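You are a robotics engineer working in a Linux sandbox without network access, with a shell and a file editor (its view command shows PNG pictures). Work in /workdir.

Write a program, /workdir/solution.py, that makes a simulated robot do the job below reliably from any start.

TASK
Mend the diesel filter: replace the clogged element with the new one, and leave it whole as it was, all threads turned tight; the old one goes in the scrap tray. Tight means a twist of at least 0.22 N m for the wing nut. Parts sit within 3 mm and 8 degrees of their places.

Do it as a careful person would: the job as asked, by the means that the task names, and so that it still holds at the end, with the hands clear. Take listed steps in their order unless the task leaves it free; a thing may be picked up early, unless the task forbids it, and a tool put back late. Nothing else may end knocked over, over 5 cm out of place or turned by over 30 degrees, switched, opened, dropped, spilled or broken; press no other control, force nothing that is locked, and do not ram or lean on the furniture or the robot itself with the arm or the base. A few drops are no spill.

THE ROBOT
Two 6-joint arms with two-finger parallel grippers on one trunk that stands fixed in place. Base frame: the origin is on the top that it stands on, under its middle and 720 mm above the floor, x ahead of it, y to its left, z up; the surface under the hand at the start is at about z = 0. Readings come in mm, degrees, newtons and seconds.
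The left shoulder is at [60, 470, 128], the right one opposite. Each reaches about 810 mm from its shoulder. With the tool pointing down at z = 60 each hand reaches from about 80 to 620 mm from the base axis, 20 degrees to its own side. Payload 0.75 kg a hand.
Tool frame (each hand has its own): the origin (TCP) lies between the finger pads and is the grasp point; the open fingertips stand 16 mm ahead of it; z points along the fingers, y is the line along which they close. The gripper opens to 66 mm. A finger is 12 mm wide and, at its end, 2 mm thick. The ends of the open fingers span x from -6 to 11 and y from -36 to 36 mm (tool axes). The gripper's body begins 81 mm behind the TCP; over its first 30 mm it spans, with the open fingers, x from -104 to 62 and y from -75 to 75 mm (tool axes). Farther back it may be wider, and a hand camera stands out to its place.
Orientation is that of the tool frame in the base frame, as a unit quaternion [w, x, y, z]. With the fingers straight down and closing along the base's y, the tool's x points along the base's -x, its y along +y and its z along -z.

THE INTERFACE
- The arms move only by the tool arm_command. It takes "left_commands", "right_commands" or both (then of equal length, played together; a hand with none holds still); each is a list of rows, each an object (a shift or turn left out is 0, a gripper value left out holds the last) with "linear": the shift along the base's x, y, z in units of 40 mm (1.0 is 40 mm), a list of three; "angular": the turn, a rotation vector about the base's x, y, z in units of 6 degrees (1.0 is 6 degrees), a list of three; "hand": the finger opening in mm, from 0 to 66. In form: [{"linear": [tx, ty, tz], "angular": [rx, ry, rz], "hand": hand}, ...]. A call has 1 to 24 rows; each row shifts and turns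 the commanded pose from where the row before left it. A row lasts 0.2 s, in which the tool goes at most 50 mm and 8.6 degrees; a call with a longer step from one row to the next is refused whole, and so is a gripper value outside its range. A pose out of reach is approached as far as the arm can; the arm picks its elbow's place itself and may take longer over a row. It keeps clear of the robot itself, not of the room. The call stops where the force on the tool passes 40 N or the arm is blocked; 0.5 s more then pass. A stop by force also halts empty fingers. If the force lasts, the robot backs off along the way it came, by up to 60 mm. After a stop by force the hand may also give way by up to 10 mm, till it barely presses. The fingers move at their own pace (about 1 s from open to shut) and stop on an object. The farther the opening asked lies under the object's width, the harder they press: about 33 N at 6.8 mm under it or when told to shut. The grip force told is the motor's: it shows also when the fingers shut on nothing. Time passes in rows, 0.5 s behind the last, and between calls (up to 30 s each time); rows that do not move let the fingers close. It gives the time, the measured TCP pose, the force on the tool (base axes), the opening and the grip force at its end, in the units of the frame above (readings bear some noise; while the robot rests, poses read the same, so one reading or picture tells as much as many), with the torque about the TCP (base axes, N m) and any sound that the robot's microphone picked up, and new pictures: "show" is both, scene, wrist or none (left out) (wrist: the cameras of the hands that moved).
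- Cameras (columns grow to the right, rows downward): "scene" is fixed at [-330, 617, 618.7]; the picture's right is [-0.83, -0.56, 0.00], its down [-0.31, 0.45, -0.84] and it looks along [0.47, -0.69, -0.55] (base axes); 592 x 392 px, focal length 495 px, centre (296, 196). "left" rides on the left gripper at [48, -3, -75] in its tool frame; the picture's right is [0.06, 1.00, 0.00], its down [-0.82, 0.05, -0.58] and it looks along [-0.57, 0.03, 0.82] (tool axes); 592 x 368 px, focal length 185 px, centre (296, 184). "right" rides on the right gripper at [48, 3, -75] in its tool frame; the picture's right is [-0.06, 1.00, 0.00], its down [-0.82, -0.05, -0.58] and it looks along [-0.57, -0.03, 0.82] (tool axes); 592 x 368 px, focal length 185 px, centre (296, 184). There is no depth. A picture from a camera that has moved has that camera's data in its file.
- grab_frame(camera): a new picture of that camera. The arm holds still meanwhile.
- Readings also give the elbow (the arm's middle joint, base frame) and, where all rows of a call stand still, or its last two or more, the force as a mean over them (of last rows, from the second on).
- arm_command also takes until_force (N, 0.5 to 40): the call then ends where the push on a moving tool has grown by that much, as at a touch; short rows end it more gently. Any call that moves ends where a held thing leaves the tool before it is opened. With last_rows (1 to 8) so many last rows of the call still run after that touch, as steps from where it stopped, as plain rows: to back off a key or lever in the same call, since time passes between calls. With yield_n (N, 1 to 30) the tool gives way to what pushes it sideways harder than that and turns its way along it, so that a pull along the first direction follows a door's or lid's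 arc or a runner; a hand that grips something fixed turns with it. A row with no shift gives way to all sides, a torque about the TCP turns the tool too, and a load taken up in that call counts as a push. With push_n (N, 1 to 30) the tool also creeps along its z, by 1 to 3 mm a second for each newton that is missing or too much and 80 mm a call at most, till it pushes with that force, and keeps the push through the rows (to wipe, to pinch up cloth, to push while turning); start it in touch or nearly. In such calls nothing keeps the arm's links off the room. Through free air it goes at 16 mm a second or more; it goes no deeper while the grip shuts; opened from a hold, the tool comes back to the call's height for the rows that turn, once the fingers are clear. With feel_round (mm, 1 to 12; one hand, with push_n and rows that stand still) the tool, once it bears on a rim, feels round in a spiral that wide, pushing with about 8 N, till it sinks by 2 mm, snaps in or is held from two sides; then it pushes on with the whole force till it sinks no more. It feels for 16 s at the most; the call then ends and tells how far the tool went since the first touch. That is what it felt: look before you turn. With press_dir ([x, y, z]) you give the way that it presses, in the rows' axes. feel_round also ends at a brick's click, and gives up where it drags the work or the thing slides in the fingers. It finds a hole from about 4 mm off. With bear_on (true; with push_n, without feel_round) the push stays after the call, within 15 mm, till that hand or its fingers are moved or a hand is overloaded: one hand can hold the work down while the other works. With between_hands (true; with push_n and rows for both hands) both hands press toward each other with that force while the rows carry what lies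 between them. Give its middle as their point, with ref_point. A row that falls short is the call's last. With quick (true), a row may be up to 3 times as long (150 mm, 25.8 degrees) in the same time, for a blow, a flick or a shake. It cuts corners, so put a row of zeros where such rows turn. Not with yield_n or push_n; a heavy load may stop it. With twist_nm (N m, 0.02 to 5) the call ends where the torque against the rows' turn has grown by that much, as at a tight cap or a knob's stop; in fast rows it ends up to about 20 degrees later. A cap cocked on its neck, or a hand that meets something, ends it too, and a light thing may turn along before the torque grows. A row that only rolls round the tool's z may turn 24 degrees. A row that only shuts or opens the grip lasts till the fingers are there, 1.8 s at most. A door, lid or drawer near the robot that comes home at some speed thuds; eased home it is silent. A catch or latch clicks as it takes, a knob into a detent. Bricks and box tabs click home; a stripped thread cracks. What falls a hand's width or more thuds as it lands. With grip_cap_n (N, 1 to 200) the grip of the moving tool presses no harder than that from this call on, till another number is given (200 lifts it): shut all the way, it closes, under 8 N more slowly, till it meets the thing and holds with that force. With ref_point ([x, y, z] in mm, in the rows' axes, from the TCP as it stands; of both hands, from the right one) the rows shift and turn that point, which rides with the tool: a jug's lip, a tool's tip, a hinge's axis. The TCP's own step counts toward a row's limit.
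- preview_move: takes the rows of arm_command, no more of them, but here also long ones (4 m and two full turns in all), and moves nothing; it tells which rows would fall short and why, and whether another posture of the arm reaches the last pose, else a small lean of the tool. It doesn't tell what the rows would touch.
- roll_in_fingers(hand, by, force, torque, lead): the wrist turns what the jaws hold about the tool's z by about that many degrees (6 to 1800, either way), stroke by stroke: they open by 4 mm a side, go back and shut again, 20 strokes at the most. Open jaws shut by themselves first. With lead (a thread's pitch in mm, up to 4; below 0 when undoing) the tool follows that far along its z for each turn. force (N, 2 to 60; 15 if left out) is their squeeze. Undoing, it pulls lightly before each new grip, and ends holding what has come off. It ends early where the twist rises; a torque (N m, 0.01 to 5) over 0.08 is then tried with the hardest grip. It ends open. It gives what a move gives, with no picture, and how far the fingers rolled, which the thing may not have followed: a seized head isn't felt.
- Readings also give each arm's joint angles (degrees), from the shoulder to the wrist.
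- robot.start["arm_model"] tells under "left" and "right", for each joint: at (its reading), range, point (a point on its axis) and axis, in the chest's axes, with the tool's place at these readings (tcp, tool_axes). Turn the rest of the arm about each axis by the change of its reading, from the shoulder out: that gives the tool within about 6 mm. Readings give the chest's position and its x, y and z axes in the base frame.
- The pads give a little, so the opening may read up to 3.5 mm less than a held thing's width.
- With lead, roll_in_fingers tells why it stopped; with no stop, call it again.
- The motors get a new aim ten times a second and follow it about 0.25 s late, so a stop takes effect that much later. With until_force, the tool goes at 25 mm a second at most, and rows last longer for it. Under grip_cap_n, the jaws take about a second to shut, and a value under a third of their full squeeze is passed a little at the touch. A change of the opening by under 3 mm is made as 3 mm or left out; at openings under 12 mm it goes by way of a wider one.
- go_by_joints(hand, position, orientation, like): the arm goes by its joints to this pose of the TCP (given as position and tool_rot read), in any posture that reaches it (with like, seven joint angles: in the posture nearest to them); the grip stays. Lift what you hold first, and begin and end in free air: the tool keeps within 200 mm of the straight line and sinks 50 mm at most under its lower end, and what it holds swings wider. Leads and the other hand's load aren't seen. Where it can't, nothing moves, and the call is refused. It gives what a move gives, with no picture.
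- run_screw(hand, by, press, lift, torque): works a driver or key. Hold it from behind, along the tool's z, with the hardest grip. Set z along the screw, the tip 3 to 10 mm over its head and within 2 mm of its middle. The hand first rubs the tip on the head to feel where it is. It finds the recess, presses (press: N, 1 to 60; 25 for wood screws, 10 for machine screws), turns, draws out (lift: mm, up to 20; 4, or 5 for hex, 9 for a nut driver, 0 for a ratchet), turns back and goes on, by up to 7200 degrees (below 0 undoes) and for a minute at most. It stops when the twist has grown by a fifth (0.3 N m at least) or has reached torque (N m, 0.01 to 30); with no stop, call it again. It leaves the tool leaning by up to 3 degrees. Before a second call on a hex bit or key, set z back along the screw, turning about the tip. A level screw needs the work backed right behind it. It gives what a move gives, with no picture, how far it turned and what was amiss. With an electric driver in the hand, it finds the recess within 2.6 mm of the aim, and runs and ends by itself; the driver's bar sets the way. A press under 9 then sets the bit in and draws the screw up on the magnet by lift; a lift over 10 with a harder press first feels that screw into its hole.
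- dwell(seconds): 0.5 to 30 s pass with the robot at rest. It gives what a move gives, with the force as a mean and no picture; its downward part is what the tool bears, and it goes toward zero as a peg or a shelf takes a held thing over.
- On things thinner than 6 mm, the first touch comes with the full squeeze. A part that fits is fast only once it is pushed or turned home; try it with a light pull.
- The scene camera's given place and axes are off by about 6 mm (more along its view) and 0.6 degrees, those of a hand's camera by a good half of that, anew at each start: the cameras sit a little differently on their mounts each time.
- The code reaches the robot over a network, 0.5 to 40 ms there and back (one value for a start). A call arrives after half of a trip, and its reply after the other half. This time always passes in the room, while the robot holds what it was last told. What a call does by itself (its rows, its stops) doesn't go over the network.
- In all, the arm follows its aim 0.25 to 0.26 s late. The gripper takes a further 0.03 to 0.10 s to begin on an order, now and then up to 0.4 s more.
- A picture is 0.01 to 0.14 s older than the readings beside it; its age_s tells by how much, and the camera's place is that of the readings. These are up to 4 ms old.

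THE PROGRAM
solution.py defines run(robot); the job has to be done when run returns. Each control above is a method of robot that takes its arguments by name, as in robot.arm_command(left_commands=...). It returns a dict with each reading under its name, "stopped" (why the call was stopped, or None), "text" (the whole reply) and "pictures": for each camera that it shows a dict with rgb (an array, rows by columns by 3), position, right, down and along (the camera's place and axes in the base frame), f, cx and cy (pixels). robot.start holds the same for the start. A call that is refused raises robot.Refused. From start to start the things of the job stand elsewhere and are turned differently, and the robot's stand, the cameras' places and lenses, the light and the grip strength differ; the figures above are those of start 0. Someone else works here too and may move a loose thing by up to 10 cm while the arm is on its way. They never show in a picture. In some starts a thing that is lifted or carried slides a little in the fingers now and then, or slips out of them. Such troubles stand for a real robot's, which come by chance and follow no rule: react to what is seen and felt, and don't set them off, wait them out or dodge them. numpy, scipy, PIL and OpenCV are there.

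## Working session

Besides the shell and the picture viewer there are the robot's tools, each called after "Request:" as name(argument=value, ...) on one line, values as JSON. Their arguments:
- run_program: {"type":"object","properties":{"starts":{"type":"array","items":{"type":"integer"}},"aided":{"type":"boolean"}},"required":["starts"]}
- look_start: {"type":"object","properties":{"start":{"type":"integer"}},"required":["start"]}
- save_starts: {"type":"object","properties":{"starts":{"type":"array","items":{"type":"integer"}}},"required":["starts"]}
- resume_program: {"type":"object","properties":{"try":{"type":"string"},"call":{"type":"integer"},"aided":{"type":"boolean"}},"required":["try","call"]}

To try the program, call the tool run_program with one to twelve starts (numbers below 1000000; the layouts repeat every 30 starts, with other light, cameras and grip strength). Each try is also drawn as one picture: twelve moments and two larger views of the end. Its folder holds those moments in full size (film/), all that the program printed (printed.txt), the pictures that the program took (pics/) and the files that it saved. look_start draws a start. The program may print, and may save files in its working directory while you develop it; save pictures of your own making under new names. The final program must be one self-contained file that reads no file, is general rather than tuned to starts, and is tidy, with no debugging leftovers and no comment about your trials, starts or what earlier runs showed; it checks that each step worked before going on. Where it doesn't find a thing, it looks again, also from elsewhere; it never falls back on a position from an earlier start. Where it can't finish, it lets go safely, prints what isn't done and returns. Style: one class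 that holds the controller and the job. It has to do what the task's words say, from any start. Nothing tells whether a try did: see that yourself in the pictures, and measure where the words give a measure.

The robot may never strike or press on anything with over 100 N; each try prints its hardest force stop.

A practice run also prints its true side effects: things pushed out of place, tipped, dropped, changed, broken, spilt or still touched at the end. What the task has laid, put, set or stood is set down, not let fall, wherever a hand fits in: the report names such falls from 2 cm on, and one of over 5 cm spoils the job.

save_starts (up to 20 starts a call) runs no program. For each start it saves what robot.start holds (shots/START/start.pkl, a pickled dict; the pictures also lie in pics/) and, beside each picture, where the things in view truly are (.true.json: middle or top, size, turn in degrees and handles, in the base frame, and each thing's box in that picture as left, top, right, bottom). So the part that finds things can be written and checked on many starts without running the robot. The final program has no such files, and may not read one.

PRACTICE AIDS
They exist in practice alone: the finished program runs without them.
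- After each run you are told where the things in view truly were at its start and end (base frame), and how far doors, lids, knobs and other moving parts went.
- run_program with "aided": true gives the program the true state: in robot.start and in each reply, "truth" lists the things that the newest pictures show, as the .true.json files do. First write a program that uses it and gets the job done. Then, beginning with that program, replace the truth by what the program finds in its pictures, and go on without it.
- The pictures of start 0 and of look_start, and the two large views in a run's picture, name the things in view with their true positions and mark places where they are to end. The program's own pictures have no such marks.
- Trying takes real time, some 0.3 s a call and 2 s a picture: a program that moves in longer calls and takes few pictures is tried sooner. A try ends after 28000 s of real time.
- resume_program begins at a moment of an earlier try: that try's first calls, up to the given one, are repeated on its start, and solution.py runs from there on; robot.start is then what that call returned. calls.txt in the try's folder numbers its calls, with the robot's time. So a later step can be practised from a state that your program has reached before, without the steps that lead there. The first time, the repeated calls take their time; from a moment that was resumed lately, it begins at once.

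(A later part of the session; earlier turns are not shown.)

```bash
cd /workdir; sed -n 520,680p src/60_job.py; cat src/00_head.py src/05_init.py
```

```text
        if np.isinf(cost):
            raise Trouble('there is no room for the %s' % part.name)
        return plan

    def get(self, hand, part):
        """Take a part from the stud or from where it stands, and lift it clear."""
        if not part.mounted:
            self.fetch(hand, part)
        elif part.name == 'wing nut':
            self.unscrew_nut(hand)
        else:
            self.take_off(hand, part)
        part.mounted = False
        self.rise(hand, self.carry_height(part), step=8)

    def strip(self, part):
        """Take a part off the filter and stand it on the table."""
        if part.mounted:
            hand, place, yaw = self.plan_parking(part)
            self.get(hand, part)
            self.set_down(hand, place, yaw)

    def scrap(self, part):
        """Stand the old element in the middle of the scrap tray, and see that it is there."""
        hand = self.nearer_hand(self.tray.middle)
        if part.mounted or part.fell or self.tray_depth(part.foot[:2]) < part.radius:
            self.get(hand, part)
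            for _ in range(3):
                place = np.r_[self.tray.middle, 4]
                yaw = self.best_yaw(hand, part, place, upright_lean(part.held_axis))[0]
                self.travel(hand, place, self.resting_rot(part, yaw))
                if not self.find_tray(hand):
                    break
            self.set_down(hand, place, yaw)
        self.travel(hand, part.foot, pointing_down(self.best_yaw(hand, part, part.foot, 0)[0]))
        foot, likeness = self.spot_part(part, [self.look(hand)], part.foot, 30)
        self.find_tray(hand)
        if likeness < 0.85 * part.stands or self.tray_depth(foot[:2]) < part.radius:
            raise Mishap('the old element is not in the scrap tray')

    def mount(self, part):
        """Put a part on the stud, down on its seat."""
        if part.mounted and part.foot[2] == part.seat and not part.fell:
            return
        hand = self.hand_for(part)
        self.get(hand, part)
        rot = self.stud_rot(hand, upright_lean(part.held_axis))
        self.find_tip(hand, rot)
        self.slide_home(hand, rot)
        self.let_go(hand)
        if not self.inspect(hand, part):
            raise Mishap('the %s is not on its seat' % part.name)

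    def fasten(self, nut):
        """Screw the wing nut on, tight."""
        hand = self.hand_for(nut)
        if nut.mounted:
            yaw = self.reach_nut(hand, self.nut_yaws(hand)[0] + 20)
        else:
            self.start_nut(hand)
            yaw = self.yaw(hand) + 180
        self.tighten_nut(hand, yaw)
        if not self.inspect(hand, nut):
            raise Mishap('the wing nut is not on its seat')

    def empty_hand(self, hand):
        """Put whatever a hand holds on the table; a part that is on the stud stays there."""
        part = self.arms[hand].load
        if part is None:
            self.set_fingers(hand, min(66, self.width(hand) + 15))
        elif part.mounted:
            self.let_go(hand)
        else:
            lean = upright_lean(part.held_axis)
            lying = excess_lean(lean) > RIGHTS_ITSELF   # then it needs room for the slanted grip that stands it up
            _, foot, yaw = self.parking_spot(hand, part, np.clip(-lean if lying else lean, LEANS[0], LEANS[-1]), lying)
            if foot is None:
                raise Trouble('there is no room for the %s' % part.name)
            self.set_down(hand, foot, yaw)

    def handy(self, part):
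        """Whether a loose part stands clear of the filter, where the hand that needs it can take it at ease."""
        clear = np.linalg.norm(part.foot[:2] - self.stud) > (100 if part.height > 50 else 45)
        return clear and upright(part) and self.plan_grip(self.hand_for(part), part)[1] < 300

    def rescue(self, part):
        """Take a part that lies, or stands awkwardly, to a free spot of the table."""
        cost, hand, rot, part.foot, part.axis = self.plan_rescue(part)
        if cost > 1200:
            raise Trouble('no hand can get at the %s' % part.name)
        self.travel(hand, self.grip_position(part, part.foot, part.axis, rot)[0], rot, part.opening)
        self.grasp(hand, part, rot)
        part.rescues += 1
        self.rise(hand, self.carry_height(part), step=8)
        self.empty_hand(hand)

    def recover(self, part):
        """After a mishap: put down a part that is still held, or find where it has got to and stand it up."""
        hand = self.active
        if self.arms[hand].load is not None:
            return self.empty_hand(hand)
        self.set_fingers(hand, part.opening)
        if part.mounted or np.linalg.norm(part.foot[:2] - self.stud) < 30:
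            was_mounted, height = part.mounted, part.foot[2]
            self.inspect(hand, part)
            if part.mounted and part.name == 'wing nut':
                part.foot[2] = height if was_mounted else part.gate
        if not part.mounted:
            self.search(part)
            if not self.handy(part):
                self.rescue(part)

    def persist(self, step, part):
        """Do a step, and take it up again after each mishap."""
        self.tried, part.rescues = [], 0
        for attempt in range(14):
            try:
                if attempt:
                    self.recover(part)
                else:
                    self.before = self.overview()
                return step(part)
            except Mishap as mishap:
                print('Trying again: %s.' % mishap)
        raise Trouble('the %s could not be handled' % part.name)

    def withdraw(self):
        """End with the fingers empty and the hands clear of the work."""
        for _ in range(3):
            try:
                if self.active is not None:
                    self.empty_hand(self.active)
                    self.stand_by(self.active)
                return
            except Exception as trouble:
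                print('While withdrawing: %s.' % trouble)

    def run(self):
        steps = [(self.strip, name, 'take off the ' + name) for name in ('wing nut', 'washer', 'cover', 'spring')]
        steps += [(self.scrap, 'old element', 'put the old element in the scrap tray')]
        steps += [(self.mount, name, 'put on the ' + name) for name in ('new element', 'spring', 'cover', 'washer')]
        steps += [(self.fasten, 'wing nut', 'screw the wing nut tight'),
                  (self.scrap, 'old element', 'see that the old element is still in the scrap tray')]
        try:
            self.find_things()
            while steps:
                self.persist(steps[0][0], self.parts[steps[0][1]])
                steps.pop(0)
            print('The filter is mended and the old element is in the scrap tray.')
        except Exception as trouble:
            print('Stopped: %s. Not done: %s.' % (trouble, '; '.join(words for _, _, words in steps)))
        self.withdraw()


def run(robot):
    FilterJob(robot).run()
"""Mend the diesel filter: strip it, scrap the clogged element, fit the new one and close it again.

Lengths are in mm and angles in degrees. Poses are true ones in the base frame: the readings are
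corrected by joint offsets and camera mounts that are measured from pictures of the table top.
"""
from functools import partial
from itertools import combinations, product
from types import SimpleNamespace as Record

import cv2
import numpy as np
from scipy.spatial.transform import Rotation

DOWN = np.diag([-1.0, 1.0, -1.0])
UP = np.array([0.0, 0.0, 1.0])
SIDE = {'left': 1.0, 'right': -1.0}
STAND_BY = {hand: np.array([235, side * 335, 295]) for hand, side in SIDE.items()}

STUD_TOP = 143.0
PITCH = 1.25
TIGHT = 0.22                # N m that the task asks of the wing nut
TIGHTEN_TO = 0.32           # N m that the nut is given, so that it surely has that much
TRAVEL = 190.0              # height at which an empty hand clears the whole filter
WRIST_REACH = 574.0
LEAST_BEND = 14.0           # with less than this at the elbow, the arm is straight or overstretched
LEANS = (-36, -18, 0, 22, 44)  # the first and the last are the most that a hand can lean just over the table
RIGHTS_ITSELF = 25.0        # a part that is let go with less tilt than this comes to stand
MAST_LEAN = 0.22            # the robot's mast goes back by so much for each mm of height

# Each part, with heights counted from its foot:
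#   seat, gate           height of the foot on the filter, and where the part's hole meets the stud's tip
#   girth                height of its axis when it lies
#   hold, grip           height of the point that the pads take, and of the TCP in an upright grip
#   width                what the shut jaws read on it
#   stands, lies, sits   the least likeness at which pictures are taken to show it so; it sits on the stud
FIGURES = 'seat gate height radius girth hold grip width opening tint stands lies sits'.split()
PARTS = {
    'wing nut': (137, 143, 21, 23, 8, 17, 22.5, 43.0, 58, 'brass', 0.5, 0.36, 0.5),
    'washer': (134, 143, 3, 12, 12, 1.5, 16, 22.2, 40, 'copper', 0.5, 0.58, 0.6),
    'cover': (40, 62, 94, 29, 29, 62, 70, 56.6, 66, 'green', 0.55, 0.48, 0.34),
    'spring': (100, 143, 19, 8, 8, 11, 21, 15.8, 34, None, 0.35, 0.33, 0.36),
    'old element': (40, 143, 60, 23, 22, 44, 51, 42.2, 62, None, 0.42, 0.44, 0.42),
    'new element': (40, 143, 60, 23, 22, 44, 51, 42.2, 62, None, 0.42, 0.44, 0.42),
}
WING = np.array([(8.5, 2), (19.5, 7.5), (22.3, 14), (21.5, 20.5), (14, 21), (8.5, 10.5)])    # outward and upward
FAINT = 0.1                 # an edge with less contrast than this does not count
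TINTS = {'light': (1 / 3, 1 / 3, 1 / 3), 'green': (-2.1, 3.5, -1.4), 'copper': (3.5, -3.5, 0),
         'wood': (1.05, 2.45, -3.5), 'red': (1.4, -2.1, 0)}
SURVEY = (                  # the left hand's poses for a look over the table: x, y, z, yaw, pitch, roll
    (170, 160, 270, 0, 0, 0), (170, 70, 215, 65, 0, 0), (150, 50, 215, 0, 0, -14), (170, 70, 215, -65, 0, 0),
    (60, 210, 240, -120, 0, 0), (110, 280, 215, -170, 0, 0), (100, 240, 210, 0, 18, 0), (190, 260, 190, -20, 0, 8))
SPIRAL = [0.9 * np.sqrt(k) * np.array([np.cos(2.4 * k), np.sin(2.4 * k)]) for k in range(22)]


def turn(axis, degrees):
    return Rotation.from_euler(axis, degrees, degrees=True).as_matrix()


def pointing_down(yaw, lean=0.0):
    """Tool axes for a yaw, with the wrist leant toward the camera's side about the closing line."""
    return turn('z', yaw) @ turn('y', -lean) @ DOWN


def upright_lean(axis):
    """The lean at which an axis, given in the tool's frame, points up."""
    return np.degrees(np.arctan2(-axis[0], -axis[2]))


def excess_lean(lean):
    """How far a lean is beyond those that a hand can have just over the table."""
    return max(0.0, LEANS[0] - lean, lean - LEANS[-1])


def upright(pose):
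    return pose.axis[2] > 0.95


def from_vector(degrees):
    return Rotation.from_rotvec(np.radians(degrees)).as_matrix()


def to_vector(matrix):
    return np.degrees(Rotation.from_matrix(matrix).as_rotvec())


def nearest_rotation(matrix):
    u, _, v = np.linalg.svd(np.asarray(matrix, float))
    return u @ v


def wrap(degrees, period=360.0):
    return (degrees + period / 2) % period - period / 2


def skew(v):
    out = np.zeros(v.shape[:-1] + (3, 3))
    out[..., 2, 1], out[..., 0, 2], out[..., 1, 0] = v[..., 0], v[..., 1], v[..., 2]
    return out - np.swapaxes(out, -1, -2)


class Trouble(Exception):
    """A step could not be done."""


class Mishap(Trouble):
    """A step went wrong in a way that another try may mend."""


class FilterJob:
    def __init__(self, robot):
        self.robot, self.now = robot, robot.start
        self.arms = {hand: self.arm_model(hand) for hand in SIDE}
        self.parts = {name: Record(name=name, foot=None, axis=UP, yaw=0.0, mounted=name != 'new element', fell=False,
                                   just_found=False, rescues=0, **dict(zip(FIGURES, figures)))
                      for name, figures in PARTS.items()}
        self.survey, self.matches, self.white, self.tried = [], [], {'scene': np.full(3, 128)}, []
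        self.stud = self.tray = self.ground = self.active = self.before = None
```

```bash
cd /workdir; cat dev/log.py dev/off.py dev/exp_slip.py dev/ed.py dev/mk.sh dev/show.sh
```

```text
import sys, pickle, traceback, time
np.set_printoptions(precision=2, suppress=True, linewidth=200)
LOG = open('out.txt', 'w')
def P(*a): print(*a, file=LOG, flush=True)
def short(a):
    if isinstance(a, Record): return getattr(a, 'name', 'view' if hasattr(a, 'rgb') else str(a.__dict__))
    if isinstance(a, np.ndarray): return 'R' if a.shape == (3, 3) else str(a)
    if isinstance(a, (float, np.floating)): return '%.2f' % a
    if isinstance(a, (list, tuple)): return '(' + ', '.join(short(b) for b in a[:6]) + ')'
    return str(a)
_print = print
def print(*a, **kw):
    _print(*a, **kw)
    if 'file' not in kw:
        P('PRINT', *a)
        if str(a[0]).startswith('Stopped'): P(traceback.format_exc())
MOST = 1900
class Counted:
    def __init__(s, r): s.r = r; s.start = r.start; s.Refused = r.Refused; s.n = 0; s.truth = None; s.trace = []
    def __getattr__(s, k):
        f = getattr(s.r, k)
        def g(**kw):
            s.n += 1; t0 = time.time()
            if s.n > MOST: raise KeyboardInterrupt
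            o = f(**kw)
            s.trace.append(dict({a: b for a, b in o.items() if a not in ('pictures', 'text', 'truth')}, n=s.n, tool=k, real=time.time() - t0, rows=len(kw.get('left_commands') or kw.get('right_commands') or []), aims={h: a.aim for h, a in s.job.arms.items()}, stack=list(s.job.names)))
            if o.get('truth'): s.truth = o['truth']
            extra = [l for l in o['text'].split('\n') if ': ' not in l[:45] or 'sound' in l or 'heard' in l]
            extra = [l for l in extra if l.strip() and 'joints allow' not in l and l != 'taken' and 'picture' not in l and '.png' not in l]
            if extra: P('      !! call', s.n, extra)
            return o
        return g
TRUE = {'washer': 'copper washer', 'cover': 'filter cover', 'old element': 'clogged element', 'spring': 'filter spring', 'new element': 'new element', 'wing nut': 'wing nut'}
class Dev(FilterJob):
    depth = 0
    def look(s, hand):
        s.robot.truth = None
        v = FilterJob.look(s, hand); load = s.arms[hand].load
        v.truth = {t['name']: t for t in s.robot.truth or []}; v.call = s.robot.n; v.stack = list(s.names); v.stud = s.stud
        v.load = load and (load.name, load.held_foot.copy(), load.held_axis.copy()); v.feet = {p.name: (None if p.foot is None else p.foot.copy(), p.mounted) for p in s.parts.values()}
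        s.views.append(v)
        for old in s.views[-12:-9]:
            if getattr(old, 'features', None) is None: old.tints = {}
        if load:
            t = v.truth.get({'washer': 'copper washer', 'cover': 'filter cover', 'old element': 'clogged element'}.get(load.name, load.name)) or next((t for n, t in v.truth.items() if load.name.split()[0] in n), None)
            if t and 'foot_top_z' in t: P(' ' * 2 * s.depth + 'HELD %s thought %.1f true %.1f tilt %s' % (load.name, s.held_point(hand)[2], t['foot_top_z'][0], t['tilt']))
        if s.stud is not None:
            P(' ' * 2 * s.depth + 'view %d call %d tcp' % (len(s.views) - 1, s.robot.n), v.tcp, '|', '; '.join('%s %s y%d t%d' % (n.split()[-1] if 'element' not in n else n[:3], [int(a) for a in t['centre']], t['yaw'], t['tilt']) for n, t in v.truth.items() if 'centre' in t and any(k in n for k in ('filter head', 'element', 'cover', 'washer', 'wing', 'spring'))))
        return v
    def overview(s):
        s.robot.truth = None; v = FilterJob.overview(s); v.truth = {t['name']: t for t in s.robot.truth or []}; s.last_overview = v; return v
    def changes(s, part):
        r = FilterJob.changes(s, part); v = s.last_overview; v.tints = {}
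        t = v.truth.get(TRUE[part.name])
        s.__dict__.setdefault('scenes', []).append(Record(before=s.before, after=v, name=part.name, spots=r, stud=s.stud, call=s.robot.n))
        P(' ' * 2 * s.depth + 'changes', ' '.join(map(str, r)), 'TRUE', t and (t['centre'], t['tilt'])); return r
    def examine(s, part, *a):
        r = FilterJob.examine(s, part, *a); P(' ' * 2 * s.depth + 'examined', short(a), '-> %.2f' % r[0]); return r
    def recover(s, part):
        return FilterJob.recover(s, part)
    def twist(s, hand):
        t = FilterJob.twist(s, hand); q = s.fine_joints(hand); a = s.inverse(hand, *s.arms[hand].aim, q)
        P(' ' * 2 * s.depth + 'twist %.2f lag %.2f yaw %.1f w %.1f' % (t, (q - a)[5], s.yaw(hand), s.width(hand)), s.now[hand + '_ft_torque'][2]); return t
    def snapshot(s, name):
        d = {k: v for k, v in s.__dict__.items() if k not in ('robot', 'views', 'survey', 'matches', 'now', 'scenes', 'last_overview', 'before')}
        s.snaps[name] = pickle.dumps({k: v for k, v in d.items() if k != 'snaps' and (k != 'ground')})
    def guesses(s, part, views, place):
        g = FilterJob.guesses(s, part, views, place)
        P(' ' * 2 * s.depth + 'guesses', '; '.join('%.2f %s L%d %s' % (p.odds, p.middle.round(), p.level, 'up' if p.axis[2] > .5 else 'lies') for p in g[:5])); return g
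    def spot_pose(s, part, views, around, reach, levels):
        p = FilterJob.spot_pose(s, part, views, around, reach, levels)
        if 3 < reach < 20: P(' ' * 2 * s.depth + 'pose %.2f %s L%d axis %s' % (p.odds, p.middle.round(1), p.level, p.axis))
        return p
def logged(name):
    f = getattr(Dev, name)
    def g(s, *a, **kw):
        pad = ' ' * 2 * s.depth; big = name in BIG
        if big: P(pad + '> %s %s [call %d, %.0f s]' % (name, short(a), s.robot.n, s.now['time_s'])); s.depth += 1; s.names.append(name + short(a))
        if name in SNAP: s.snapshot(s.robot.n)
        n0 = s.robot.n
        try: r = f(s, *a, **kw)
        finally:
            if big: s.depth -= 1; s.names.pop()
        tail = ''
        if a and isinstance(a[0], str) and a[0] in SIDE and not big:
            h = a[0]; p = s.pose(h)[0]; tail = '| n%d at %s F %s w %.1f g %.0f' % (s.robot.n - n0, p, s.now[h + '_force'], s.width(h), s.now[h + '_gripper_force'])
            if name == 'poise': tail += ' miss %s' % (p - a[1])
        if not big or r is not None and name != 'look_round': P(pad + '%s %s -> %s %s' % (name, short([b for b in a if not isinstance(b, list)]) if not big else '', short(r), tail))
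        return r
    setattr(Dev, name, g)
BIG = 'survey_table find_things strip scrap mount unscrew_nut start_nut tighten_nut fetch find_tip slide_home fasten set_down take_off grasp grip_nut recover search inspect look_round withdraw find_tray empty_hand rescue'.split()
SNAP = 'strip scrap mount fasten'.split()
for n in BIG + 'poise sink shut_on let_go fit_held fit_stud fit_part spot_tray spot_filter wing_direction nut_is_free plan_parking turn_nut plan_rescue handy spot_slide parking_spot plan_grip'.split():
    if hasattr(FilterJob, n): logged(n)
def finish(j):
    for v in j.views + j.survey:
        v.tints = {}
        if getattr(v, 'features', None): v.features.descriptors = None
    d = {k: v for k, v in j.__dict__.items() if k != 'robot'}; d['start'] = j.robot.start; d['trace'] = j.robot.trace
    pickle.dump(d, open('state.pkl', 'wb'))
def run(robot):
    j = Dev(Counted(robot)); j.views = []; j.names = []; j.snaps = {}; j.robot.job = j
    try: j.run()
    except BaseException: P(traceback.format_exc()); print(traceback.format_exc()[-300:])
    P('END', j.robot.n, j.now['time_s'])
    finish(j)
import sys,glob,pickle,time; sys.path.insert(0,'/workdir/dev')
from vis import tile,save,circle
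def source(parts=None):
    fs=sorted(glob.glob('/workdir/src/[0-9]*.py'))
    return ''.join(open(f).read() for f in fs)
exec(compile(source(),'src','exec'))
np.set_printoptions(precision=2, suppress=True, linewidth=170)
def offline(start):
    j=FilterJob.__new__(FilterJob); j.robot=Record(start=start); j.now=start
    j.arms={h:j.arm_model(h) for h in SIDE}; j.survey=[]; j.matches=[]; j.white={}
    return j
def overlay(j,v,lines,s=2,crop=None,col=(255,0,255),pts=None):
    im=cv2.resize(v.rgb,None,fx=s,fy=s,interpolation=cv2.INTER_CUBIC)
    for L in lines:
        u=(j.project(v,L)+0.5)*s-0.5
        if np.abs(u).max()<1e5: cv2.polylines(im,[np.round(u*16).astype(np.int32)],False,col,1,cv2.LINE_AA,4)
    if pts is not None:
        for p in pts: cv2.circle(im,tuple(np.round(((np.array(p)+.5)*s-.5)*16).astype(int)),16,(0,255,255),-1,cv2.LINE_AA,4)
    if crop is not None:
        c,r=crop; u=((j.project(v,c)+.5)*s).astype(int); r=int(r*s)
        im=cv2.copyMakeBorder(im,r,r,r,r,cv2.BORDER_CONSTANT); u=np.clip(u,0,[im.shape[1]-2*r,im.shape[0]-2*r]); im=im[u[1]:u[1]+2*r,u[0]:u[0]+2*r]
    return im
def scatter(x,y,c=None,size=(300,240),yr=None,title='',mark=None):
    x=np.asarray(x,float); y=np.asarray(y,float); im=np.full((size[1],size[0],3),255,np.uint8)
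    xr=(x.min(),x.max()+1e-9); yr=yr or (y.min(),y.max()+1e-9)
    f=lambda a,b:(int(10+(a-xr[0])/(xr[1]-xr[0])*(size[0]-20)),int(size[1]-10-(b-yr[0])/(yr[1]-yr[0])*(size[1]-20)))
    cv2.line(im,f(xr[0],0),f(xr[1],0),(180,180,180))
    for i in range(len(x)): cv2.circle(im,f(x[i],y[i]),2,c[i] if c is not None else (0,0,0),-1 if mark is None or mark[i] else 1)
    cv2.putText(im,'%s x%.1f..%.1f y%.1f..%.1f'%(title,*xr,*yr),(3,10),0,0.35,(0,0,0)); cv2.rectangle(im,(0,0),(size[0]-1,size[1]-1),(0,0,0))
    return im
def load(path):
    d=pickle.load(open(path,'rb')); j=FilterJob.__new__(FilterJob); j.robot=Record(start=d.pop('start')); j.__dict__.update(d); return j
def grid(im,corner,scale,step=20):
    im=np.ascontiguousarray(im.astype(np.uint8))
    for x in range(int(np.ceil(corner[0]/step))*step,int(corner[0]+im.shape[1]*scale),step):
        u=int((x-corner[0])/scale); cv2.line(im,(u,0),(u,6),(255,255,0)); cv2.putText(im,str(x),(u-10,16),0,0.3,(255,255,0))
    for y in range(int(np.ceil(corner[1]/step))*step,int(corner[1]+im.shape[0]*scale),step):
        u=int((y-corner[1])/scale); cv2.line(im,(0,u),(6,u),(255,255,0)); cv2.putText(im,str(y),(8,u+3),0,0.3,(255,255,0))
    return im
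import os
SURV={int(d.split('start')[1]):d+'/state.pkl' for d in glob.glob('/workdir/runs/03[123]_start*') if os.path.exists(d+'/state.pkl')}
def mosaic(j,corner,sc,size,z=0,views=None):
    import warnings; L=[]
    for v in views or j.survey:
        seen=j.plan(v,j.clear_of_fingers(v),corner,sc,size,z)>250
        f=j.plan(v,v.rgb,corner,sc,size,z).astype(np.float32); f[~seen]=np.nan; L.append(f)
    with warnings.catch_warnings():
        warnings.simplefilter('ignore'); return np.nan_to_num(np.nanmedian(np.array(L),0)).astype(np.uint8)
_load=load
def load(path):
    j=_load(path)
    for v in list(j.survey)+list(getattr(j,'views',[]))+list(getattr(j,'vs',[])): v.tints={}
    if not hasattr(j,'parts'):
        j.parts={n:Record(name=n,foot=None,mounted=n!='new element',hand=None,yaw=0.0) for n,z in PARTS.items()}; j.active=None
    return j
_load0=load
def load(path):
    j=_load0(path)
    for v in list(j.survey)+list(getattr(j,'views',[])):
        if hasattr(v,'hand'): v.camera=v.hand; v.read_camera=(v.read_position,v.read_rot)
    j.white.setdefault('scene',np.full(3,128))
    if j.ground is not None: j.ground.size=(360,420)
    return j
_load2=load
def load(path):
    j=_load2(path)
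    for n,p in j.parts.items(): p.__dict__.update(zip(FIGURES,PARTS[n])); p.__dict__.setdefault('axis',UP); p.__dict__.setdefault('rescues',0)
    return j

class Slippy(Counted):
    """Opens the fingers once in some steps, at a random row of the carry."""
    def arm_command(s, **kw):
        j = s.job; call = Counted.__getattr__(s, 'arm_command')
        (key, rows), = kw.items(); hand = key.split('_')[0]; load = j.arms[hand].load
        step = j.names[0] if j.names else ''
        if load is None or load.mounted or step in s.done or any(n.startswith('recover') for n in j.names) or not any(step.startswith(w) for w in s.wanted):
            return call(**kw)
        if s.left is None: s.left = int(s.rng.integers(3, 36))
        if s.left >= len(rows):
            s.left -= len(rows); return call(**kw)
        k, s.left = s.left, None; s.done.add(step)
        rows = [dict(r) for r in rows]; rows[k]['hand'] = min(66.0, j.width(hand) + 16)
        o = call(**{key: rows[:k + 1]})
        _print('DROP', step, np.round(o[hand + '_position'])); P('DROP', step, o[hand + '_position'])
        call(**{key: [{'hand': 0.0}]})
        return call(**{key: rows[k + 1:] or [{'hand': 0.0}]})
def run(robot):
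    r = Slippy(robot); r.done = set(); r.left = None; r.rng = np.random.default_rng(int(robot.start['left_position'][0] * 10) + SEED)
    steps = ['strip(wing', 'strip(washer', 'strip(cover', 'strip(spring', 'scrap', 'mount(new', 'mount(spring', 'mount(cover', 'mount(washer', 'fasten']
    r.wanted = list(r.rng.choice(steps[:STEPS], COUNT, replace=False))
    if STEPS < 10:
        def stop(s, part): raise KeyboardInterrupt
        Dev.mount = stop
    j = Dev(r); j.views = []; j.names = []; j.snaps = {}; j.robot.job = j
    try: j.run()
    except BaseException: P(traceback.format_exc()); print(traceback.format_exc()[-300:])
    P('END', j.robot.n, j.now['time_s'])
    finish(j)
def sub(p, a, b, n=1):
    s=open(p).read(); assert s.count(a)>=1, (p,a); open(p,'w').write(s.replace(a,b) if n==0 else s.replace(a,b,n))
def between(p, a, b, new):
    s=open(p).read(); i=s.index(a); k=s.index(b,i) if b else len(s); open(p,'w').write(s[:i]+new+s[k:])
H,I,K,M,C,F,N,P,J=['/workdir/src/'+n for n in '00_head.py 05_init.py 10_kin.py 20_motion.py 30_calib.py 40_fit.py 50_find.py 55_plan.py 60_job.py'.split()]
L='/workdir/dev/log.py'
#!/bin/bash
# usage: mk.sh experiment.py
cd /workdir; cat src/[0-9]*.py > solution.py; echo >> solution.py; cat "$@" >> solution.py; python3 -m py_compile solution.py
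#!/bin/bash
# show.sh run from-pattern [width]
awk -v pat="$2" '$0 ~ pat {on=1} on' /workdir/runs/$1/out.txt | cut -c1-${3:-170} | sed -E 's/ +/ /g; s/ \]/]/g; s/\[ /[/g; s/-> None//'
```

```bash
cd /workdir; cat src/50_find.py src/55_plan.py
```

```text
    # ------------------------------------------------------------------ finding the things

    def outline(self, part, view, foot, axis=UP):
        """The edges that a part shows with its foot at a point, each with the image that has them."""
        def ring(z, radius, span, count=16):
            return self.ring(view, foot + z * axis, radius, axis, span, count)

        colour = self.colour(view)
        if part.name == 'washer':
            copper = self.tint(view, 'copper')
            return [(copper, ring(3, 11.9, (80, 180))), (copper, ring(0, 11.9, (0, 80))),
                    (-copper, ring(3, 4.8, (0, 80), 8))]
        if part.name == 'wing nut':
            return [(colour, ring(10, 7.9, (115, 180), 10)), (colour, ring(0, 7.9, (0, 60), 10)),
                    (colour, ring(10, 7.9, (0, 60), 6)), (colour, ring(10, 4.7, (0, 180), 16))]
        if part.name == 'cover':
            green = self.tint(view, 'green')
            return [(green, ring(0, 28.9, (0, 55), 20)), (green, self.flanks(view, foot, 28.9, 8, 70, axis)),
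                    (green, ring(84, 26.2, (130, 180), 8)), (colour, ring(84, 26, (0, 75))),
                    (colour, ring(94, 9, (0, 70), 8)), (colour, ring(94, 4.5, (0, 180), 10))]
        if part.name == 'spring':
            return [(colour, ring(18.5, 8.1, (90, 180))), (colour, ring(0.5, 8.1, (0, 70), 10)),
                    (colour, self.flanks(view, foot, 8.2, 2, 17, axis, 8))]
        return [(colour, ring(60, 22.4, (70, 180), 24)), (colour, ring(60, 5.3, (0, 180))),
                (colour, ring(0, 22.4, (0, 50)))]

    def side_outline(self, part, view, foot, axis, roll):
        """The edges that a part shows when it lies with its foot at a point, and points of its body."""
        def end(z, radius, facing, count=12):
            whole = facing * axis @ (view.position - foot - z * axis) > 0
            return self.ring(view, foot + z * axis, radius, axis, (0, 180 if whole else 80), count)

        body = foot + np.linspace(0.1, 0.95, 6)[:, None] * part.height * axis
        if part.name == 'spring':
            return ([self.ring(view, foot + z * axis, 7, axis, (0, 60), 6) for z in np.linspace(1, 18, 7)]
                    + [self.flanks(view, foot, radius, 1, 18, axis, 6) for radius in (9, 12)]), body
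        if part.name == 'wing nut':
            across = from_vector(roll * axis) @ np.cross(UP, axis)
            wings = [foot + WING @ [side * across, axis] for side in (-1, 1)]
            contours = [(wing[:-1] + share * np.diff(wing, axis=0), np.diff(wing, axis=0))
                        for wing in wings for share in (0.2, 0.5, 0.8)]
            body = [body[1], body[2]] + [(wing[k] + wing[-1 - k]) / 2 for wing in wings for k in (0, 1, 2)]
            return contours + [end(0, 7.9, -1, 6), end(10, 7.9, 1, 6)], np.array(body)
        if part.name == 'washer':
            return [end(0, 11.9, -1), end(3, 11.9, 1)], self.ring(view, body[3], 10, axis, (0, 90), 6)[0]
        if part.name == 'cover':
            return [end(0, 28.9, -1), self.flanks(view, foot, 28.9, 4, 74, axis), end(84, 26, 1), end(94, 9, 1, 6),
                    self.flanks(view, foot, 9, 87, 92, axis, 3)], body
        return [end(0, 22.4, -1, 16), end(60, 22.4, 1, 16), self.flanks(view, foot, 21.5, 5, 55, axis)], body

    def likeness(self, part, views, corner, scale, size, ground):
        """Plan of how much each spot looks like the part standing upright on a level."""
        circles = {
            'washer': [(3, 11.9, 0.4), (3, 4.8, 0.25)],
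            'wing nut': [(10, 7.9, 0.3), (10, 4.7, 0.35)],
            'cover': [(84, 26, 0.3), (94, 9, 0.15), (94, 4.5, 0.1)],
            'spring': [(19, 8.0, 0.5), (19, 6.2, 0.5)],
        }.get(part.name, [(60, 22.3, 0.7), (60, 5.3, 0.3)])
        fields = {z: self.edge_field(views, corner, scale, size, ground + z) for z in {z for z, _, _ in circles}}
        score = sum(share * self.match_circle(fields[z], r / scale) for z, r, share in circles)
        if part.tint:
            top, radius, _ = circles[0]
            tinted = self.tint_plan(views, part.tint, corner, scale, size, ground + top)
            score += (1 - sum(share for _, _, share in circles)) * self.disc_mean(tinted, radius / scale)
        return score

    def spot_part(self, part, views, around, reach):
        """The likeliest place of an upright part near a point, and its likeness."""
        scale = 0.7 if part.height < 50 else 1.4
        half = int((reach + part.radius + 5) / scale)
        corner, size = around[:2] - scale * half, (2 * half + 1, 2 * half + 1)
        score = self.likeness(part, views, corner, scale, size, around[2])
        score[np.linalg.norm(self.cells(corner, scale, size) - around[:2], axis=2) > reach] = 0
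        spot, likeness = self.peak(score, corner, scale)
        return np.r_[spot, around[2]], likeness

    def seat_likeness(self, part, view):
        """How much a view shows a part on its seat; of the spring, only the sides of its top stand out there."""
        foot = np.r_[self.stud, part.seat]
        if part.name != 'spring':
            return self.spot_part(part, [view], foot, 4)[1]
        rim = self.ring(view, foot + 18.5 * UP, 8.1, UP, (60, 150), 20)
        return self.match_outline(view, [rim], np.array([np.r_[0.6 * offset, 0] for offset in SPIRAL]))[0].max()

    def spot_lying(self, part, views, around, reach):
        """The likeliest pose of a part that lies on a level near a point; the washer may also lean on an edge."""
        close = reach < 20
        step, spacing = (1.2, 6) if close else (2.6, 15)
        ticks = np.arange(-(reach // step), reach // step + 1) * step
        shifts, found = np.array([(x, y, 0) for x in ticks for y in ticks]), []
        others = {'wing nut': [(90, -17), (90, 17)], 'washer': [(60, 0), (35, 0)]}.get(part.name, [])
        for tilt, roll in [(90, 0)] + (others if close else []):
            for heading in range(0, 360 if tilt < 90 or part.name in ('wing nut', 'cover') else 180, spacing):
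                axis, total, count = turn('z', heading) @ turn('y', tilt) @ UP, 0, 0
                foot = around + part.girth * np.hypot(*axis[:2]) * UP - part.height / 2 * axis * [1, 1, 0]
                for view in views:
                    contours, body = self.side_outline(part, view, foot, axis, roll)
                    score, seen = self.match_outline(view, contours, shifts)
                    pixels = self.project(view, body + shifts[:, None])
                    if part.tint:
                        score = 0.65 * score + 0.35 * seen * self.sample(self.purity(view, part.tint), pixels).mean(1)
                    elif part.name == 'spring':     # red lettering is as ribbed as its coils
                        score -= seen * self.sample(self.purity(view, 'red'), pixels).mean(1)
                    total, count = total + score, count + seen
                score = total / np.maximum(count, 0.5 * count + min(1, len(views) / 2))
                found.append(Record(odds=score.max() / part.lies, foot=foot + shifts[score.argmax()], axis=axis))
        return max(found, key=lambda pose: pose.odds)

    def spot_pose(self, part, views, around, reach, levels):
        """The likeliest pose of a part that stands or lies near a point; from odds of 1 on, the views show it so."""
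        found = []
        for level in levels:
            foot, likeness = self.spot_part(part, views, np.r_[around[:2], level], 1.2 * reach)
            found.append(Record(odds=likeness / part.stands, foot=foot, axis=UP, middle=foot[:2], level=level))
            pose = self.spot_lying(part, views, np.r_[around[:2], level], reach)
            found.append(Record(middle=(pose.foot + part.height / 2 * pose.axis)[:2], level=level, **vars(pose)))
        return max(found, key=lambda pose: pose.odds)

    def spot_slide(self, view, part):
        """The swing and the shift, in the tool's frame, by which a held part has most likely slid."""
        shifts, found = np.array([(x, 0, z) for x in np.arange(-12, 12.1, 0.8) for z in range(-4, 25)]), []
        for angle in range(-44, 45, 2):
            rot = view.tool_rot @ turn('y', angle)
            outline = self.outline(part, view, view.tcp + rot @ part.held_foot, rot @ part.held_axis)
            score = self.match_outline(view, [contour for _, contour in outline], shifts @ view.tool_rot.T)[0]
            score -= 0.002 * abs(angle) + 0.004 * np.linalg.norm(shifts, axis=1)
            found.append((score.max(), angle, shifts[score.argmax()]))
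        return max(found, key=lambda slide: slide[0])[1:]

    def fit_part(self, part, views, foot, rise=0.01):
        """The foot of an upright part, from a guess within a millimetre or two across and the given rise."""
        return self.fit_outline(views, partial(self.outline, part), foot, [2, 2, rise], (3, 2, 2))[0]

    def fit_held(self, view, part):
        """Foot and axis, in the tool's frame, of the part in the fingers, and the share of its edges seen."""
        def held(numbers):
            swing = turn('y', numbers[3])
            return numbers[:3] + swing @ part.held_foot, swing @ part.held_axis

        def outline(_, numbers):
            foot, axis = held(numbers)
            return self.outline(part, view, view.tcp + view.tool_rot @ foot, view.tool_rot @ axis)

        numbers, share = self.fit_outline([view], outline, np.zeros(4), [1.5, 0.3, 0.7, 1.5], (5, 3, 2))
        return (*held(numbers), share)

    def fit_stud(self, views, guess):
        """The stud's place, from the inner edge of the cup's rim, and the share of that edge seen."""
        def rim(view, xy):
            return [(-self.tint(view, 'light'), self.ring(view, np.r_[xy, 46], 30.1, span=(0, 85), count=40))]

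        return self.fit_outline(views, rim, guess, [3, 3], (3, 2, 2))

    def spot_filter(self, views, around, reach):
        """The stud's likeliest place near a point, by the green cover or else by the cup's rim, and its likeness."""
        scale, half = 2.0, int(reach / 2 + 20)
        corner, size = around - scale * half, (2 * half + 1, 2 * half + 1)
        if self.parts['cover'].mounted:
            green = [self.tint_plan(views, 'green', corner, scale, size, z) for z in (60, 90, 120)]
            score = self.disc_mean(np.mean(green, 0), 13)
        else:
            field = self.edge_field(views, corner, scale, size, 46)
            score = self.match_circle(field, 30.1 / scale) + self.match_circle(field, 34 / scale)
        score[np.linalg.norm(self.cells(corner, scale, size), axis=2) < 80] = 0     # the mast's foot is as round
        spot, likeness = self.peak(score, corner, scale)
        stud, share = max((self.fit_stud(views, spot + 3 * offset) for offset in SPIRAL), key=lambda fit: fit[1])
        return (stud if share > 0.3 else spot), likeness

    def spot_tray(self, views, corner, size):
        """Middle and yaw of the scrap tray, from its rim and its floor, and its likeness."""
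        scale = 2.5
        levels = [(self.edge_field(views, corner, scale, [int(side / scale) for side in size], z), half)
                  for z, half in ((35, (72.5, 57.5)), (3, (70.5, 55.5)))]
        along, one = np.linspace(-0.85, 0.85, 60), np.ones(60)
        points = np.column_stack([np.r_[along, along, one, -one], np.r_[one, -one, along, along]])
        normals = np.repeat([np.pi / 2, np.pi / 2, 0, 0], 60)
        found = []
        for yaw in range(0, 180, 3):
            rot, turned = turn('z', yaw)[:2, :2], normals + np.radians(yaw)
            score = sum(self.match_shape(field, points * half @ rot.T / scale, turned) for field, half in levels)
            found.append((*self.peak(score / 2, corner, scale), yaw))
        middle, likeness, yaw = max(found, key=lambda entry: entry[1])
        return Record(middle=middle, yaw=yaw), likeness

    def wing_direction(self, views, foot):
        """Heading of the wings of the nut that stands upright with its foot at a point, and how clearly."""
        headings = np.radians(np.arange(180.0))
        along = np.stack([np.cos(headings), np.sin(headings), 0 * headings], 1)
        spots = np.array([(side * r, z) for side in (-1, 1) for r, z in ((13, 13), (16, 16), (19, 18), (20, 20))])
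        points = foot + along[:, None] * spots[:, :1] + UP * spots[:, 1:]
        brass = np.mean([self.sample(self.purity(view, 'brass'), self.project(view, points)) for view in views], 0)
        score = np.sqrt(brass[:, :4].mean(1) * brass[:, 4:].mean(1))
        swing = np.sum(np.maximum(0, score - 0.7 * score.max() - 0.3 * score.min()) * np.exp(2j * headings))
        return np.degrees(np.angle(swing)) / 2, score.max() - score.min()

    # ------------------------------------------------------------------ room for the hands and the parts

    def pattern(self, view, corner, scale, size, z):
        """Plan of a view's fine pattern at height z, evened in contrast, and of its energy."""
        light = cv2.GaussianBlur(self.tint(view, 'light'), (0, 0), 0.7)
        flat = np.log(self.plan(view, light, corner, scale, size, z) + 0.08)
        pattern = cv2.GaussianBlur(flat, (0, 0), 0.8) - cv2.GaussianBlur(flat, (0, 0), 2.5)
        pattern /= np.sqrt(cv2.GaussianBlur(pattern ** 2, (0, 0), 2.5) + 2e-5)
        return pattern * self.seen_in_plan(view, corner, scale, size, z, 3), cv2.GaussianBlur(pattern ** 2, (0, 0), 5)

    def agreement(self, corner, scale, size, z):
        """Plan of how well views from different places agree that the surface lies at height z."""
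        patterns = [(view.position, *self.pattern(view, corner, scale, size, z)) for view in self.survey]
        scores = [cv2.GaussianBlur(pattern * other, (0, 0), 5) / np.sqrt(energy * other_energy + 1e-4)
                  for (place, pattern, energy), (other_place, other, other_energy) in combinations(patterns, 2)
                  if np.linalg.norm(place - other_place) > 60]
        return np.sort(scores, 0)[-2:].mean(0)

    def tray_depth(self, spots):
        """How far inside the scrap tray's rim some spots lie."""
        return ([75, 60] - np.abs((spots - self.tray.middle) @ turn('z', self.tray.yaw)[:2, :2])).min(-1)

    def map_ground(self):
        """Map how far each spot is from anything but bare table, and how tall unknown things may be.

        They are taken to rise away from the known ground; ahead of the robot they may also have upright sides.
        """
        corner, scale, size = np.array([-160.0, -420.0]), 2.0, (360, 420)
        table, raised = (self.agreement(corner, scale, size, z) for z in (0, 9))
        spots = self.cells(corner, scale, size)
        in_tray = self.tray_depth(spots) > -5
        wood = self.tint_plan(self.survey, 'wood', corner, scale, size, 9)
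        board = self.disc_mean(self.disc_mean(wood > 0.5, 10) > 0.8, 12) > 0.01
        bare = (self.disc_mean((table > 0.55) & (table > raised), 7) > 0.5) & ~in_tray & ~board
        low = bare | in_tray | board | (raised > 0.6)
        for middle, radius, _ in self.obstacles() + self.bulk():
            low |= np.linalg.norm(spots - middle, axis=2) < radius + 25
        unknown = cv2.dilate(np.uint8((self.disc_mean(low, 12) < 0.5) & (spots[..., 0] > 290)), np.ones((25, 41)))
        ahead = unknown * cv2.dilate(scale * np.cumsum(unknown, axis=1, dtype=np.float32), np.ones((31, 1)))
        depth = np.maximum(ahead, scale * cv2.distanceTransform(np.uint8(~low), cv2.DIST_L2, 5))
        self.ground = Record(corner=corner, scale=scale, size=size, spots=spots, tall=np.minimum(280, 2 * depth),
                             room=scale * cv2.distanceTransform(np.pad(np.uint8(bare), 1), cv2.DIST_L2, 5)[1:-1, 1:-1])

    def on_ground(self, layer, spots):
        """What a layer of the ground map holds at some spots."""
        return self.sample(layer, (np.reshape(spots, (1, -1, 2)) - self.ground.corner) / self.ground.scale)[0]

    def levels(self, spot):
        """The heights at which a part may have come to rest near a spot: tray, table, boards and the cup's foot."""
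        if self.tray_depth(spot) > 0:
            return [4]
        if self.on_ground(self.ground.room, spot)[0] > 25:
            return [0]
        return [0, 9, 13] if np.linalg.norm(spot - self.stud) < 65 else [0, 9]

    def obstacles(self, but=None):
        """Upright cylinders, as middle, radius and top, round the feet of the mast and the arms, and the things."""
        things = [(np.zeros(2), 50, 90), (self.stud, 5, STUD_TOP), (self.stud, 35, 48)]
        things += [(arm.points[1, :2], *size) for arm in self.arms.values() for size in ((105, 70), (65, 200))]
        return things + [(self.stud if part.mounted else part.foot[:2], part.radius, part.foot[2] + part.height)
                         for part in self.parts.values() if part is not but]

    def bulk(self):
        """Cylinders round the filter and its plate into which only the fingers may go."""
        return [(self.stud, 32, 160), (self.stud, 80, 40)]

    def taken(self, spot, part):
        """Whether a spot of the table belongs to something other than this part."""
        return (self.on_ground(self.ground.tall, spot)[0] > 80
                or any(np.linalg.norm(spot - middle) < radius + 3 for middle, radius, _ in self.obstacles(part)))

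    @staticmethod
    def hull(opening):
        """Points round the fingers, and points round the camera, the body and the wrist, in the tool's frame."""
        fingers = [(x * (8 + 0.2 * back), y * (opening / 2 + 3 + 0.4 * back), 16 - back)
                   for back in (0, 9, 18, 27, 50, 75) for x in (-1, 0, 1) for y in (-1, 1)]
        camera = [(x, y, -62) for x in (25, 48, 70) for y in (-25, 0, 25)]
        body = [(x, y, -81) for x in (-104, -62, -20, 20, 62) for y in (-75, -38, 0, 38, 75)
                if abs(x) < 30 or abs(y) < 50]
        wrist = [(x, y, z) for x in (-45, 45) for y in (-35, 0, 35) for z in (-140, -190)]
        return np.array(fingers), np.array(camera + body + wrist + [(-150, y, -110) for y in (-35, 0, 35)])

    def rooms(self, position, rot, part=None):
        """The room, up to 40 mm, that a hand at a pose has from each thing but the part it is after."""
        rooms, side = [], np.sign(self.tray_depth(position[:2]))    # the fingers must not shut across the tray's wall
        for points, grace, more in zip(self.hull(part.opening if part else 66), (15, -5), ([], self.bulk())):
            points = position + points @ rot.T
            (x, y, z), spots = points.T, points[:, :2]
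            tall, free = self.on_ground(self.ground.tall, spots), self.on_ground(self.ground.room, spots)
            gaps = [(free + grace, 40), (side * self.tray_depth(spots) - 2, 44)]
            gaps += [(np.linalg.norm(spots - middle, axis=1) - radius, top)
                     for middle, radius, top in self.obstacles(part) + more]
            from_mast = np.hypot(x - np.clip(x, -MAST_LEAN * z, 0), y) - 24
            rooms += [np.where(tall > 15, (z - tall) / 2, 40).min(), from_mast.min()]
            rooms += [np.maximum(gap, 2 * (z - top)).min() for gap, top in gaps]
        return np.minimum(40, rooms)

    def clearance(self, position, rot, part=None):
        return self.rooms(position, rot, part).min()

    def clear_above(self, position, rot, part):
        """The lowest place from a position upward at which a hand has room."""
        places = position + np.arange(0, 120, 6)[:, None] * UP
        return max(places, key=lambda place: min(8, round(self.clearance(place, rot, part))))

    def eased(self, hand, position, rot):
        """A pose without its lean, if that is steep and the arm reaches there without it."""
        yaw, swing = self.yaw_and_swing(hand, position, rot)
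        steep = np.linalg.norm(swing) > 20 and self.stretch(hand, position, DOWN) < WRIST_REACH
        return position, pointing_down(yaw) if steep else rot

    def route(self, hand, goal):
        """Poses on the way to a pose: straight, or through the free room in front of the shoulder if that is safer."""
        here, load = self.pose(hand), self.arms[hand].load
        start, end = self.eased(hand, *here), self.eased(hand, *goal)
        ways = [self.line(hand, start, end)]
        for rot in (start[1], end[1]):
            via = np.array([170, SIDE[hand] * 220, end[0][2]]), rot
            ways.append(self.line(hand, start, via) + self.line(hand, via, end))
        rooms = [min([25] + [self.clearance(*pose, load) for pose in way]) for way in ways]
        way = ways[np.argmax(np.add(rooms, [4, 0, 0]))]
        before = [] if start[1] is here[1] else self.line(hand, here, start)
        return before + way + ([] if end[1] is goal[1] else self.line(hand, end, goal))

    def homeward(self, hand, position):
        """Level direction from a place to the free room in front of a hand's shoulder."""
        way = np.array([200, SIDE[hand] * 250]) - position[:2]
        return way / max(15, np.linalg.norm(way))

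    @staticmethod
    def carry_height(part):
        """Height of the TCP at which a held part clears the stud, also after sliding in the fingers."""
        return max(TRAVEL, STUD_TOP + 24 + part.grip)

    @staticmethod
    def grip_position(part, foot, axis, rot):
        """Where the TCP has to be for the pads to take a part, and whether the fingertips should touch its ground."""
        held, ground = foot + part.hold * axis, foot[2] - part.girth * np.hypot(*axis[:2])
        least = 16 + (6 * abs(rot[2, 0]) + ground - held[2]) / -rot[2, 2]
        usual = part.grip - part.hold
        return held - max(least, usual) * rot[:, 2], least > usual - 2.5 or part.height < 5

    def awkwardness(self, hand, part, position, rot):
        """The cost of a hand's coming to a pose: for want of room, for strain, and for earlier tries of it."""
        over = np.r_[position[:2], self.carry_height(part)]
        offset = abs(self.yaw_and_swing(hand, position, rot)[0] - self.heading(hand, position))
        strain = max(self.strain(hand, over, rot), self.strain(hand, position, rot), offset - 160)
        way = self.line(hand, (np.r_[self.stud, over[2]], self.stud_rot(hand, 0)), (over, rot), 1000)
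        poses = [(position, rot), ((position + over) / 2, rot)] + way[::-4]
        rooms = np.min([self.rooms(*pose, part) for pose in poses], 0)
        tries = sum(np.linalg.norm(position - place) < 12 and np.linalg.norm(to_vector(rot @ axes.T)) < 20
                    for place, axes in self.tried)
        return 4 * np.linalg.norm(40 - rooms) + 10 * max(0, 5 - rooms.min()) + 0.15 * offset + 20 * strain + 100 * tries

    def best_yaw(self, hand, part, foot, lean, only=None):
        """The yaw, of all or of those given, at which a hand best has an upright part at a place, and its cost."""
        yaws = only or self.heading(hand, foot) + np.arange(-150, 151, 15)
        rots = [pointing_down(yaw, lean) for yaw in yaws]
        costs = [self.awkwardness(hand, part, self.grip_position(part, foot, UP, rot)[0], rot) for rot in rots]
        return yaws[np.argmin(costs)], min(costs)

    def parking_spot(self, hand, part, lean, lying=False):
        """A spot of bare table, with room all round, where a leaning hand can have a part: cost, foot and yaw."""
        spots, room = self.ground.spots[::6, ::6].reshape(-1, 2), self.ground.room[::6, ::6].ravel()
        for middle, radius, top in self.obstacles(part) + self.bulk():
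            wide = 45 if max(top, part.height) > 50 and top < 100 else 15
            room = np.minimum(room, np.linalg.norm(spots - middle, axis=1) - radius - wide)
        if part.height > 50:
            room = np.minimum(room, np.linalg.norm(spots - self.tray.middle, axis=1) - 75)
        reach = np.linalg.norm(spots - self.arms[hand].points[1, :2], axis=1)
        costs = (0.4 * np.linalg.norm(spots - self.stud, axis=1) + np.maximum(0, 60 - spots[:, 0])
                 + 3 * np.maximum(0, 55 - room) + 12 * np.maximum(0, 36 - room)
                 + 3 * np.maximum(0, 230 - reach) + np.maximum(0, reach - 400))
        costs[(room < 22) | (reach < 180) | (reach > 490)] = np.inf
        best = np.inf, None, None
        for _ in range(20):
            if costs.min() < best[0]:
                foot = np.r_[spots[costs.argmin()], 0]
                yaw, cost = self.best_yaw(hand, part, foot + lying * (part.girth - part.hold) * UP, lean)
                best = min(best, (costs.min() + cost, foot, yaw), key=lambda entry: entry[0])
                costs[np.linalg.norm(spots - foot[:2], axis=1) < 20] = np.inf
        return best

    def plan_grip(self, hand, part):
        """The tool's axes for taking a part that stands loose so as to get it over the stud, and their cost."""
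        wings = [part.yaw, part.yaw + 180] if part.name == 'wing nut' else None
        places = [np.r_[xy, self.carry_height(part)] for xy in (self.stud, part.foot[:2])]
        lean = 0 if wings else max(self.lean_for(hand, place) for place in places)
        yaw, cost = self.best_yaw(hand, part, part.foot, lean, wings)
        return pointing_down(yaw, lean), cost

    def plan_rescue(self, part):
        """The best grip on a part that lies or stands awkwardly: cost, hand, tool axes, and the part's foot and axis.

        A lying part is taken aslant where there is room, so that leaning the hand the other way stands it up.
        """
        poses, plans = [(part.foot, part.axis)], []
        if upright(part):
            yaws = part.yaw + np.arange(0, 360, 180 if part.name == 'wing nut' else 20)
        else:
            yaws = np.degrees(np.arctan2(part.axis[1], part.axis[0])) + np.array([0, 180])
            if part.name not in ('wing nut', 'cover'):
                poses.append((part.foot + part.height * part.axis, -part.axis))
        for hand, yaw, lean, (foot, axis) in product(SIDE, yaws, LEANS, poses):
            rot = pointing_down(yaw, lean)
            tilt = excess_lean(upright_lean(axis @ rot))
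            cost = self.awkwardness(hand, part, self.grip_position(part, foot, axis, rot)[0], rot)
            if tilt < RIGHTS_ITSELF:
                cost += 3 * tilt + 4 * abs(lean) * axis[2]
            else:
                cost += 200 * (1 + part.rescues) + abs(lean)
            plans.append((cost + 40 * (hand != self.nearer_hand(self.stud)), hand, rot, foot, axis))
        return min(plans, key=lambda plan: plan[0])
```

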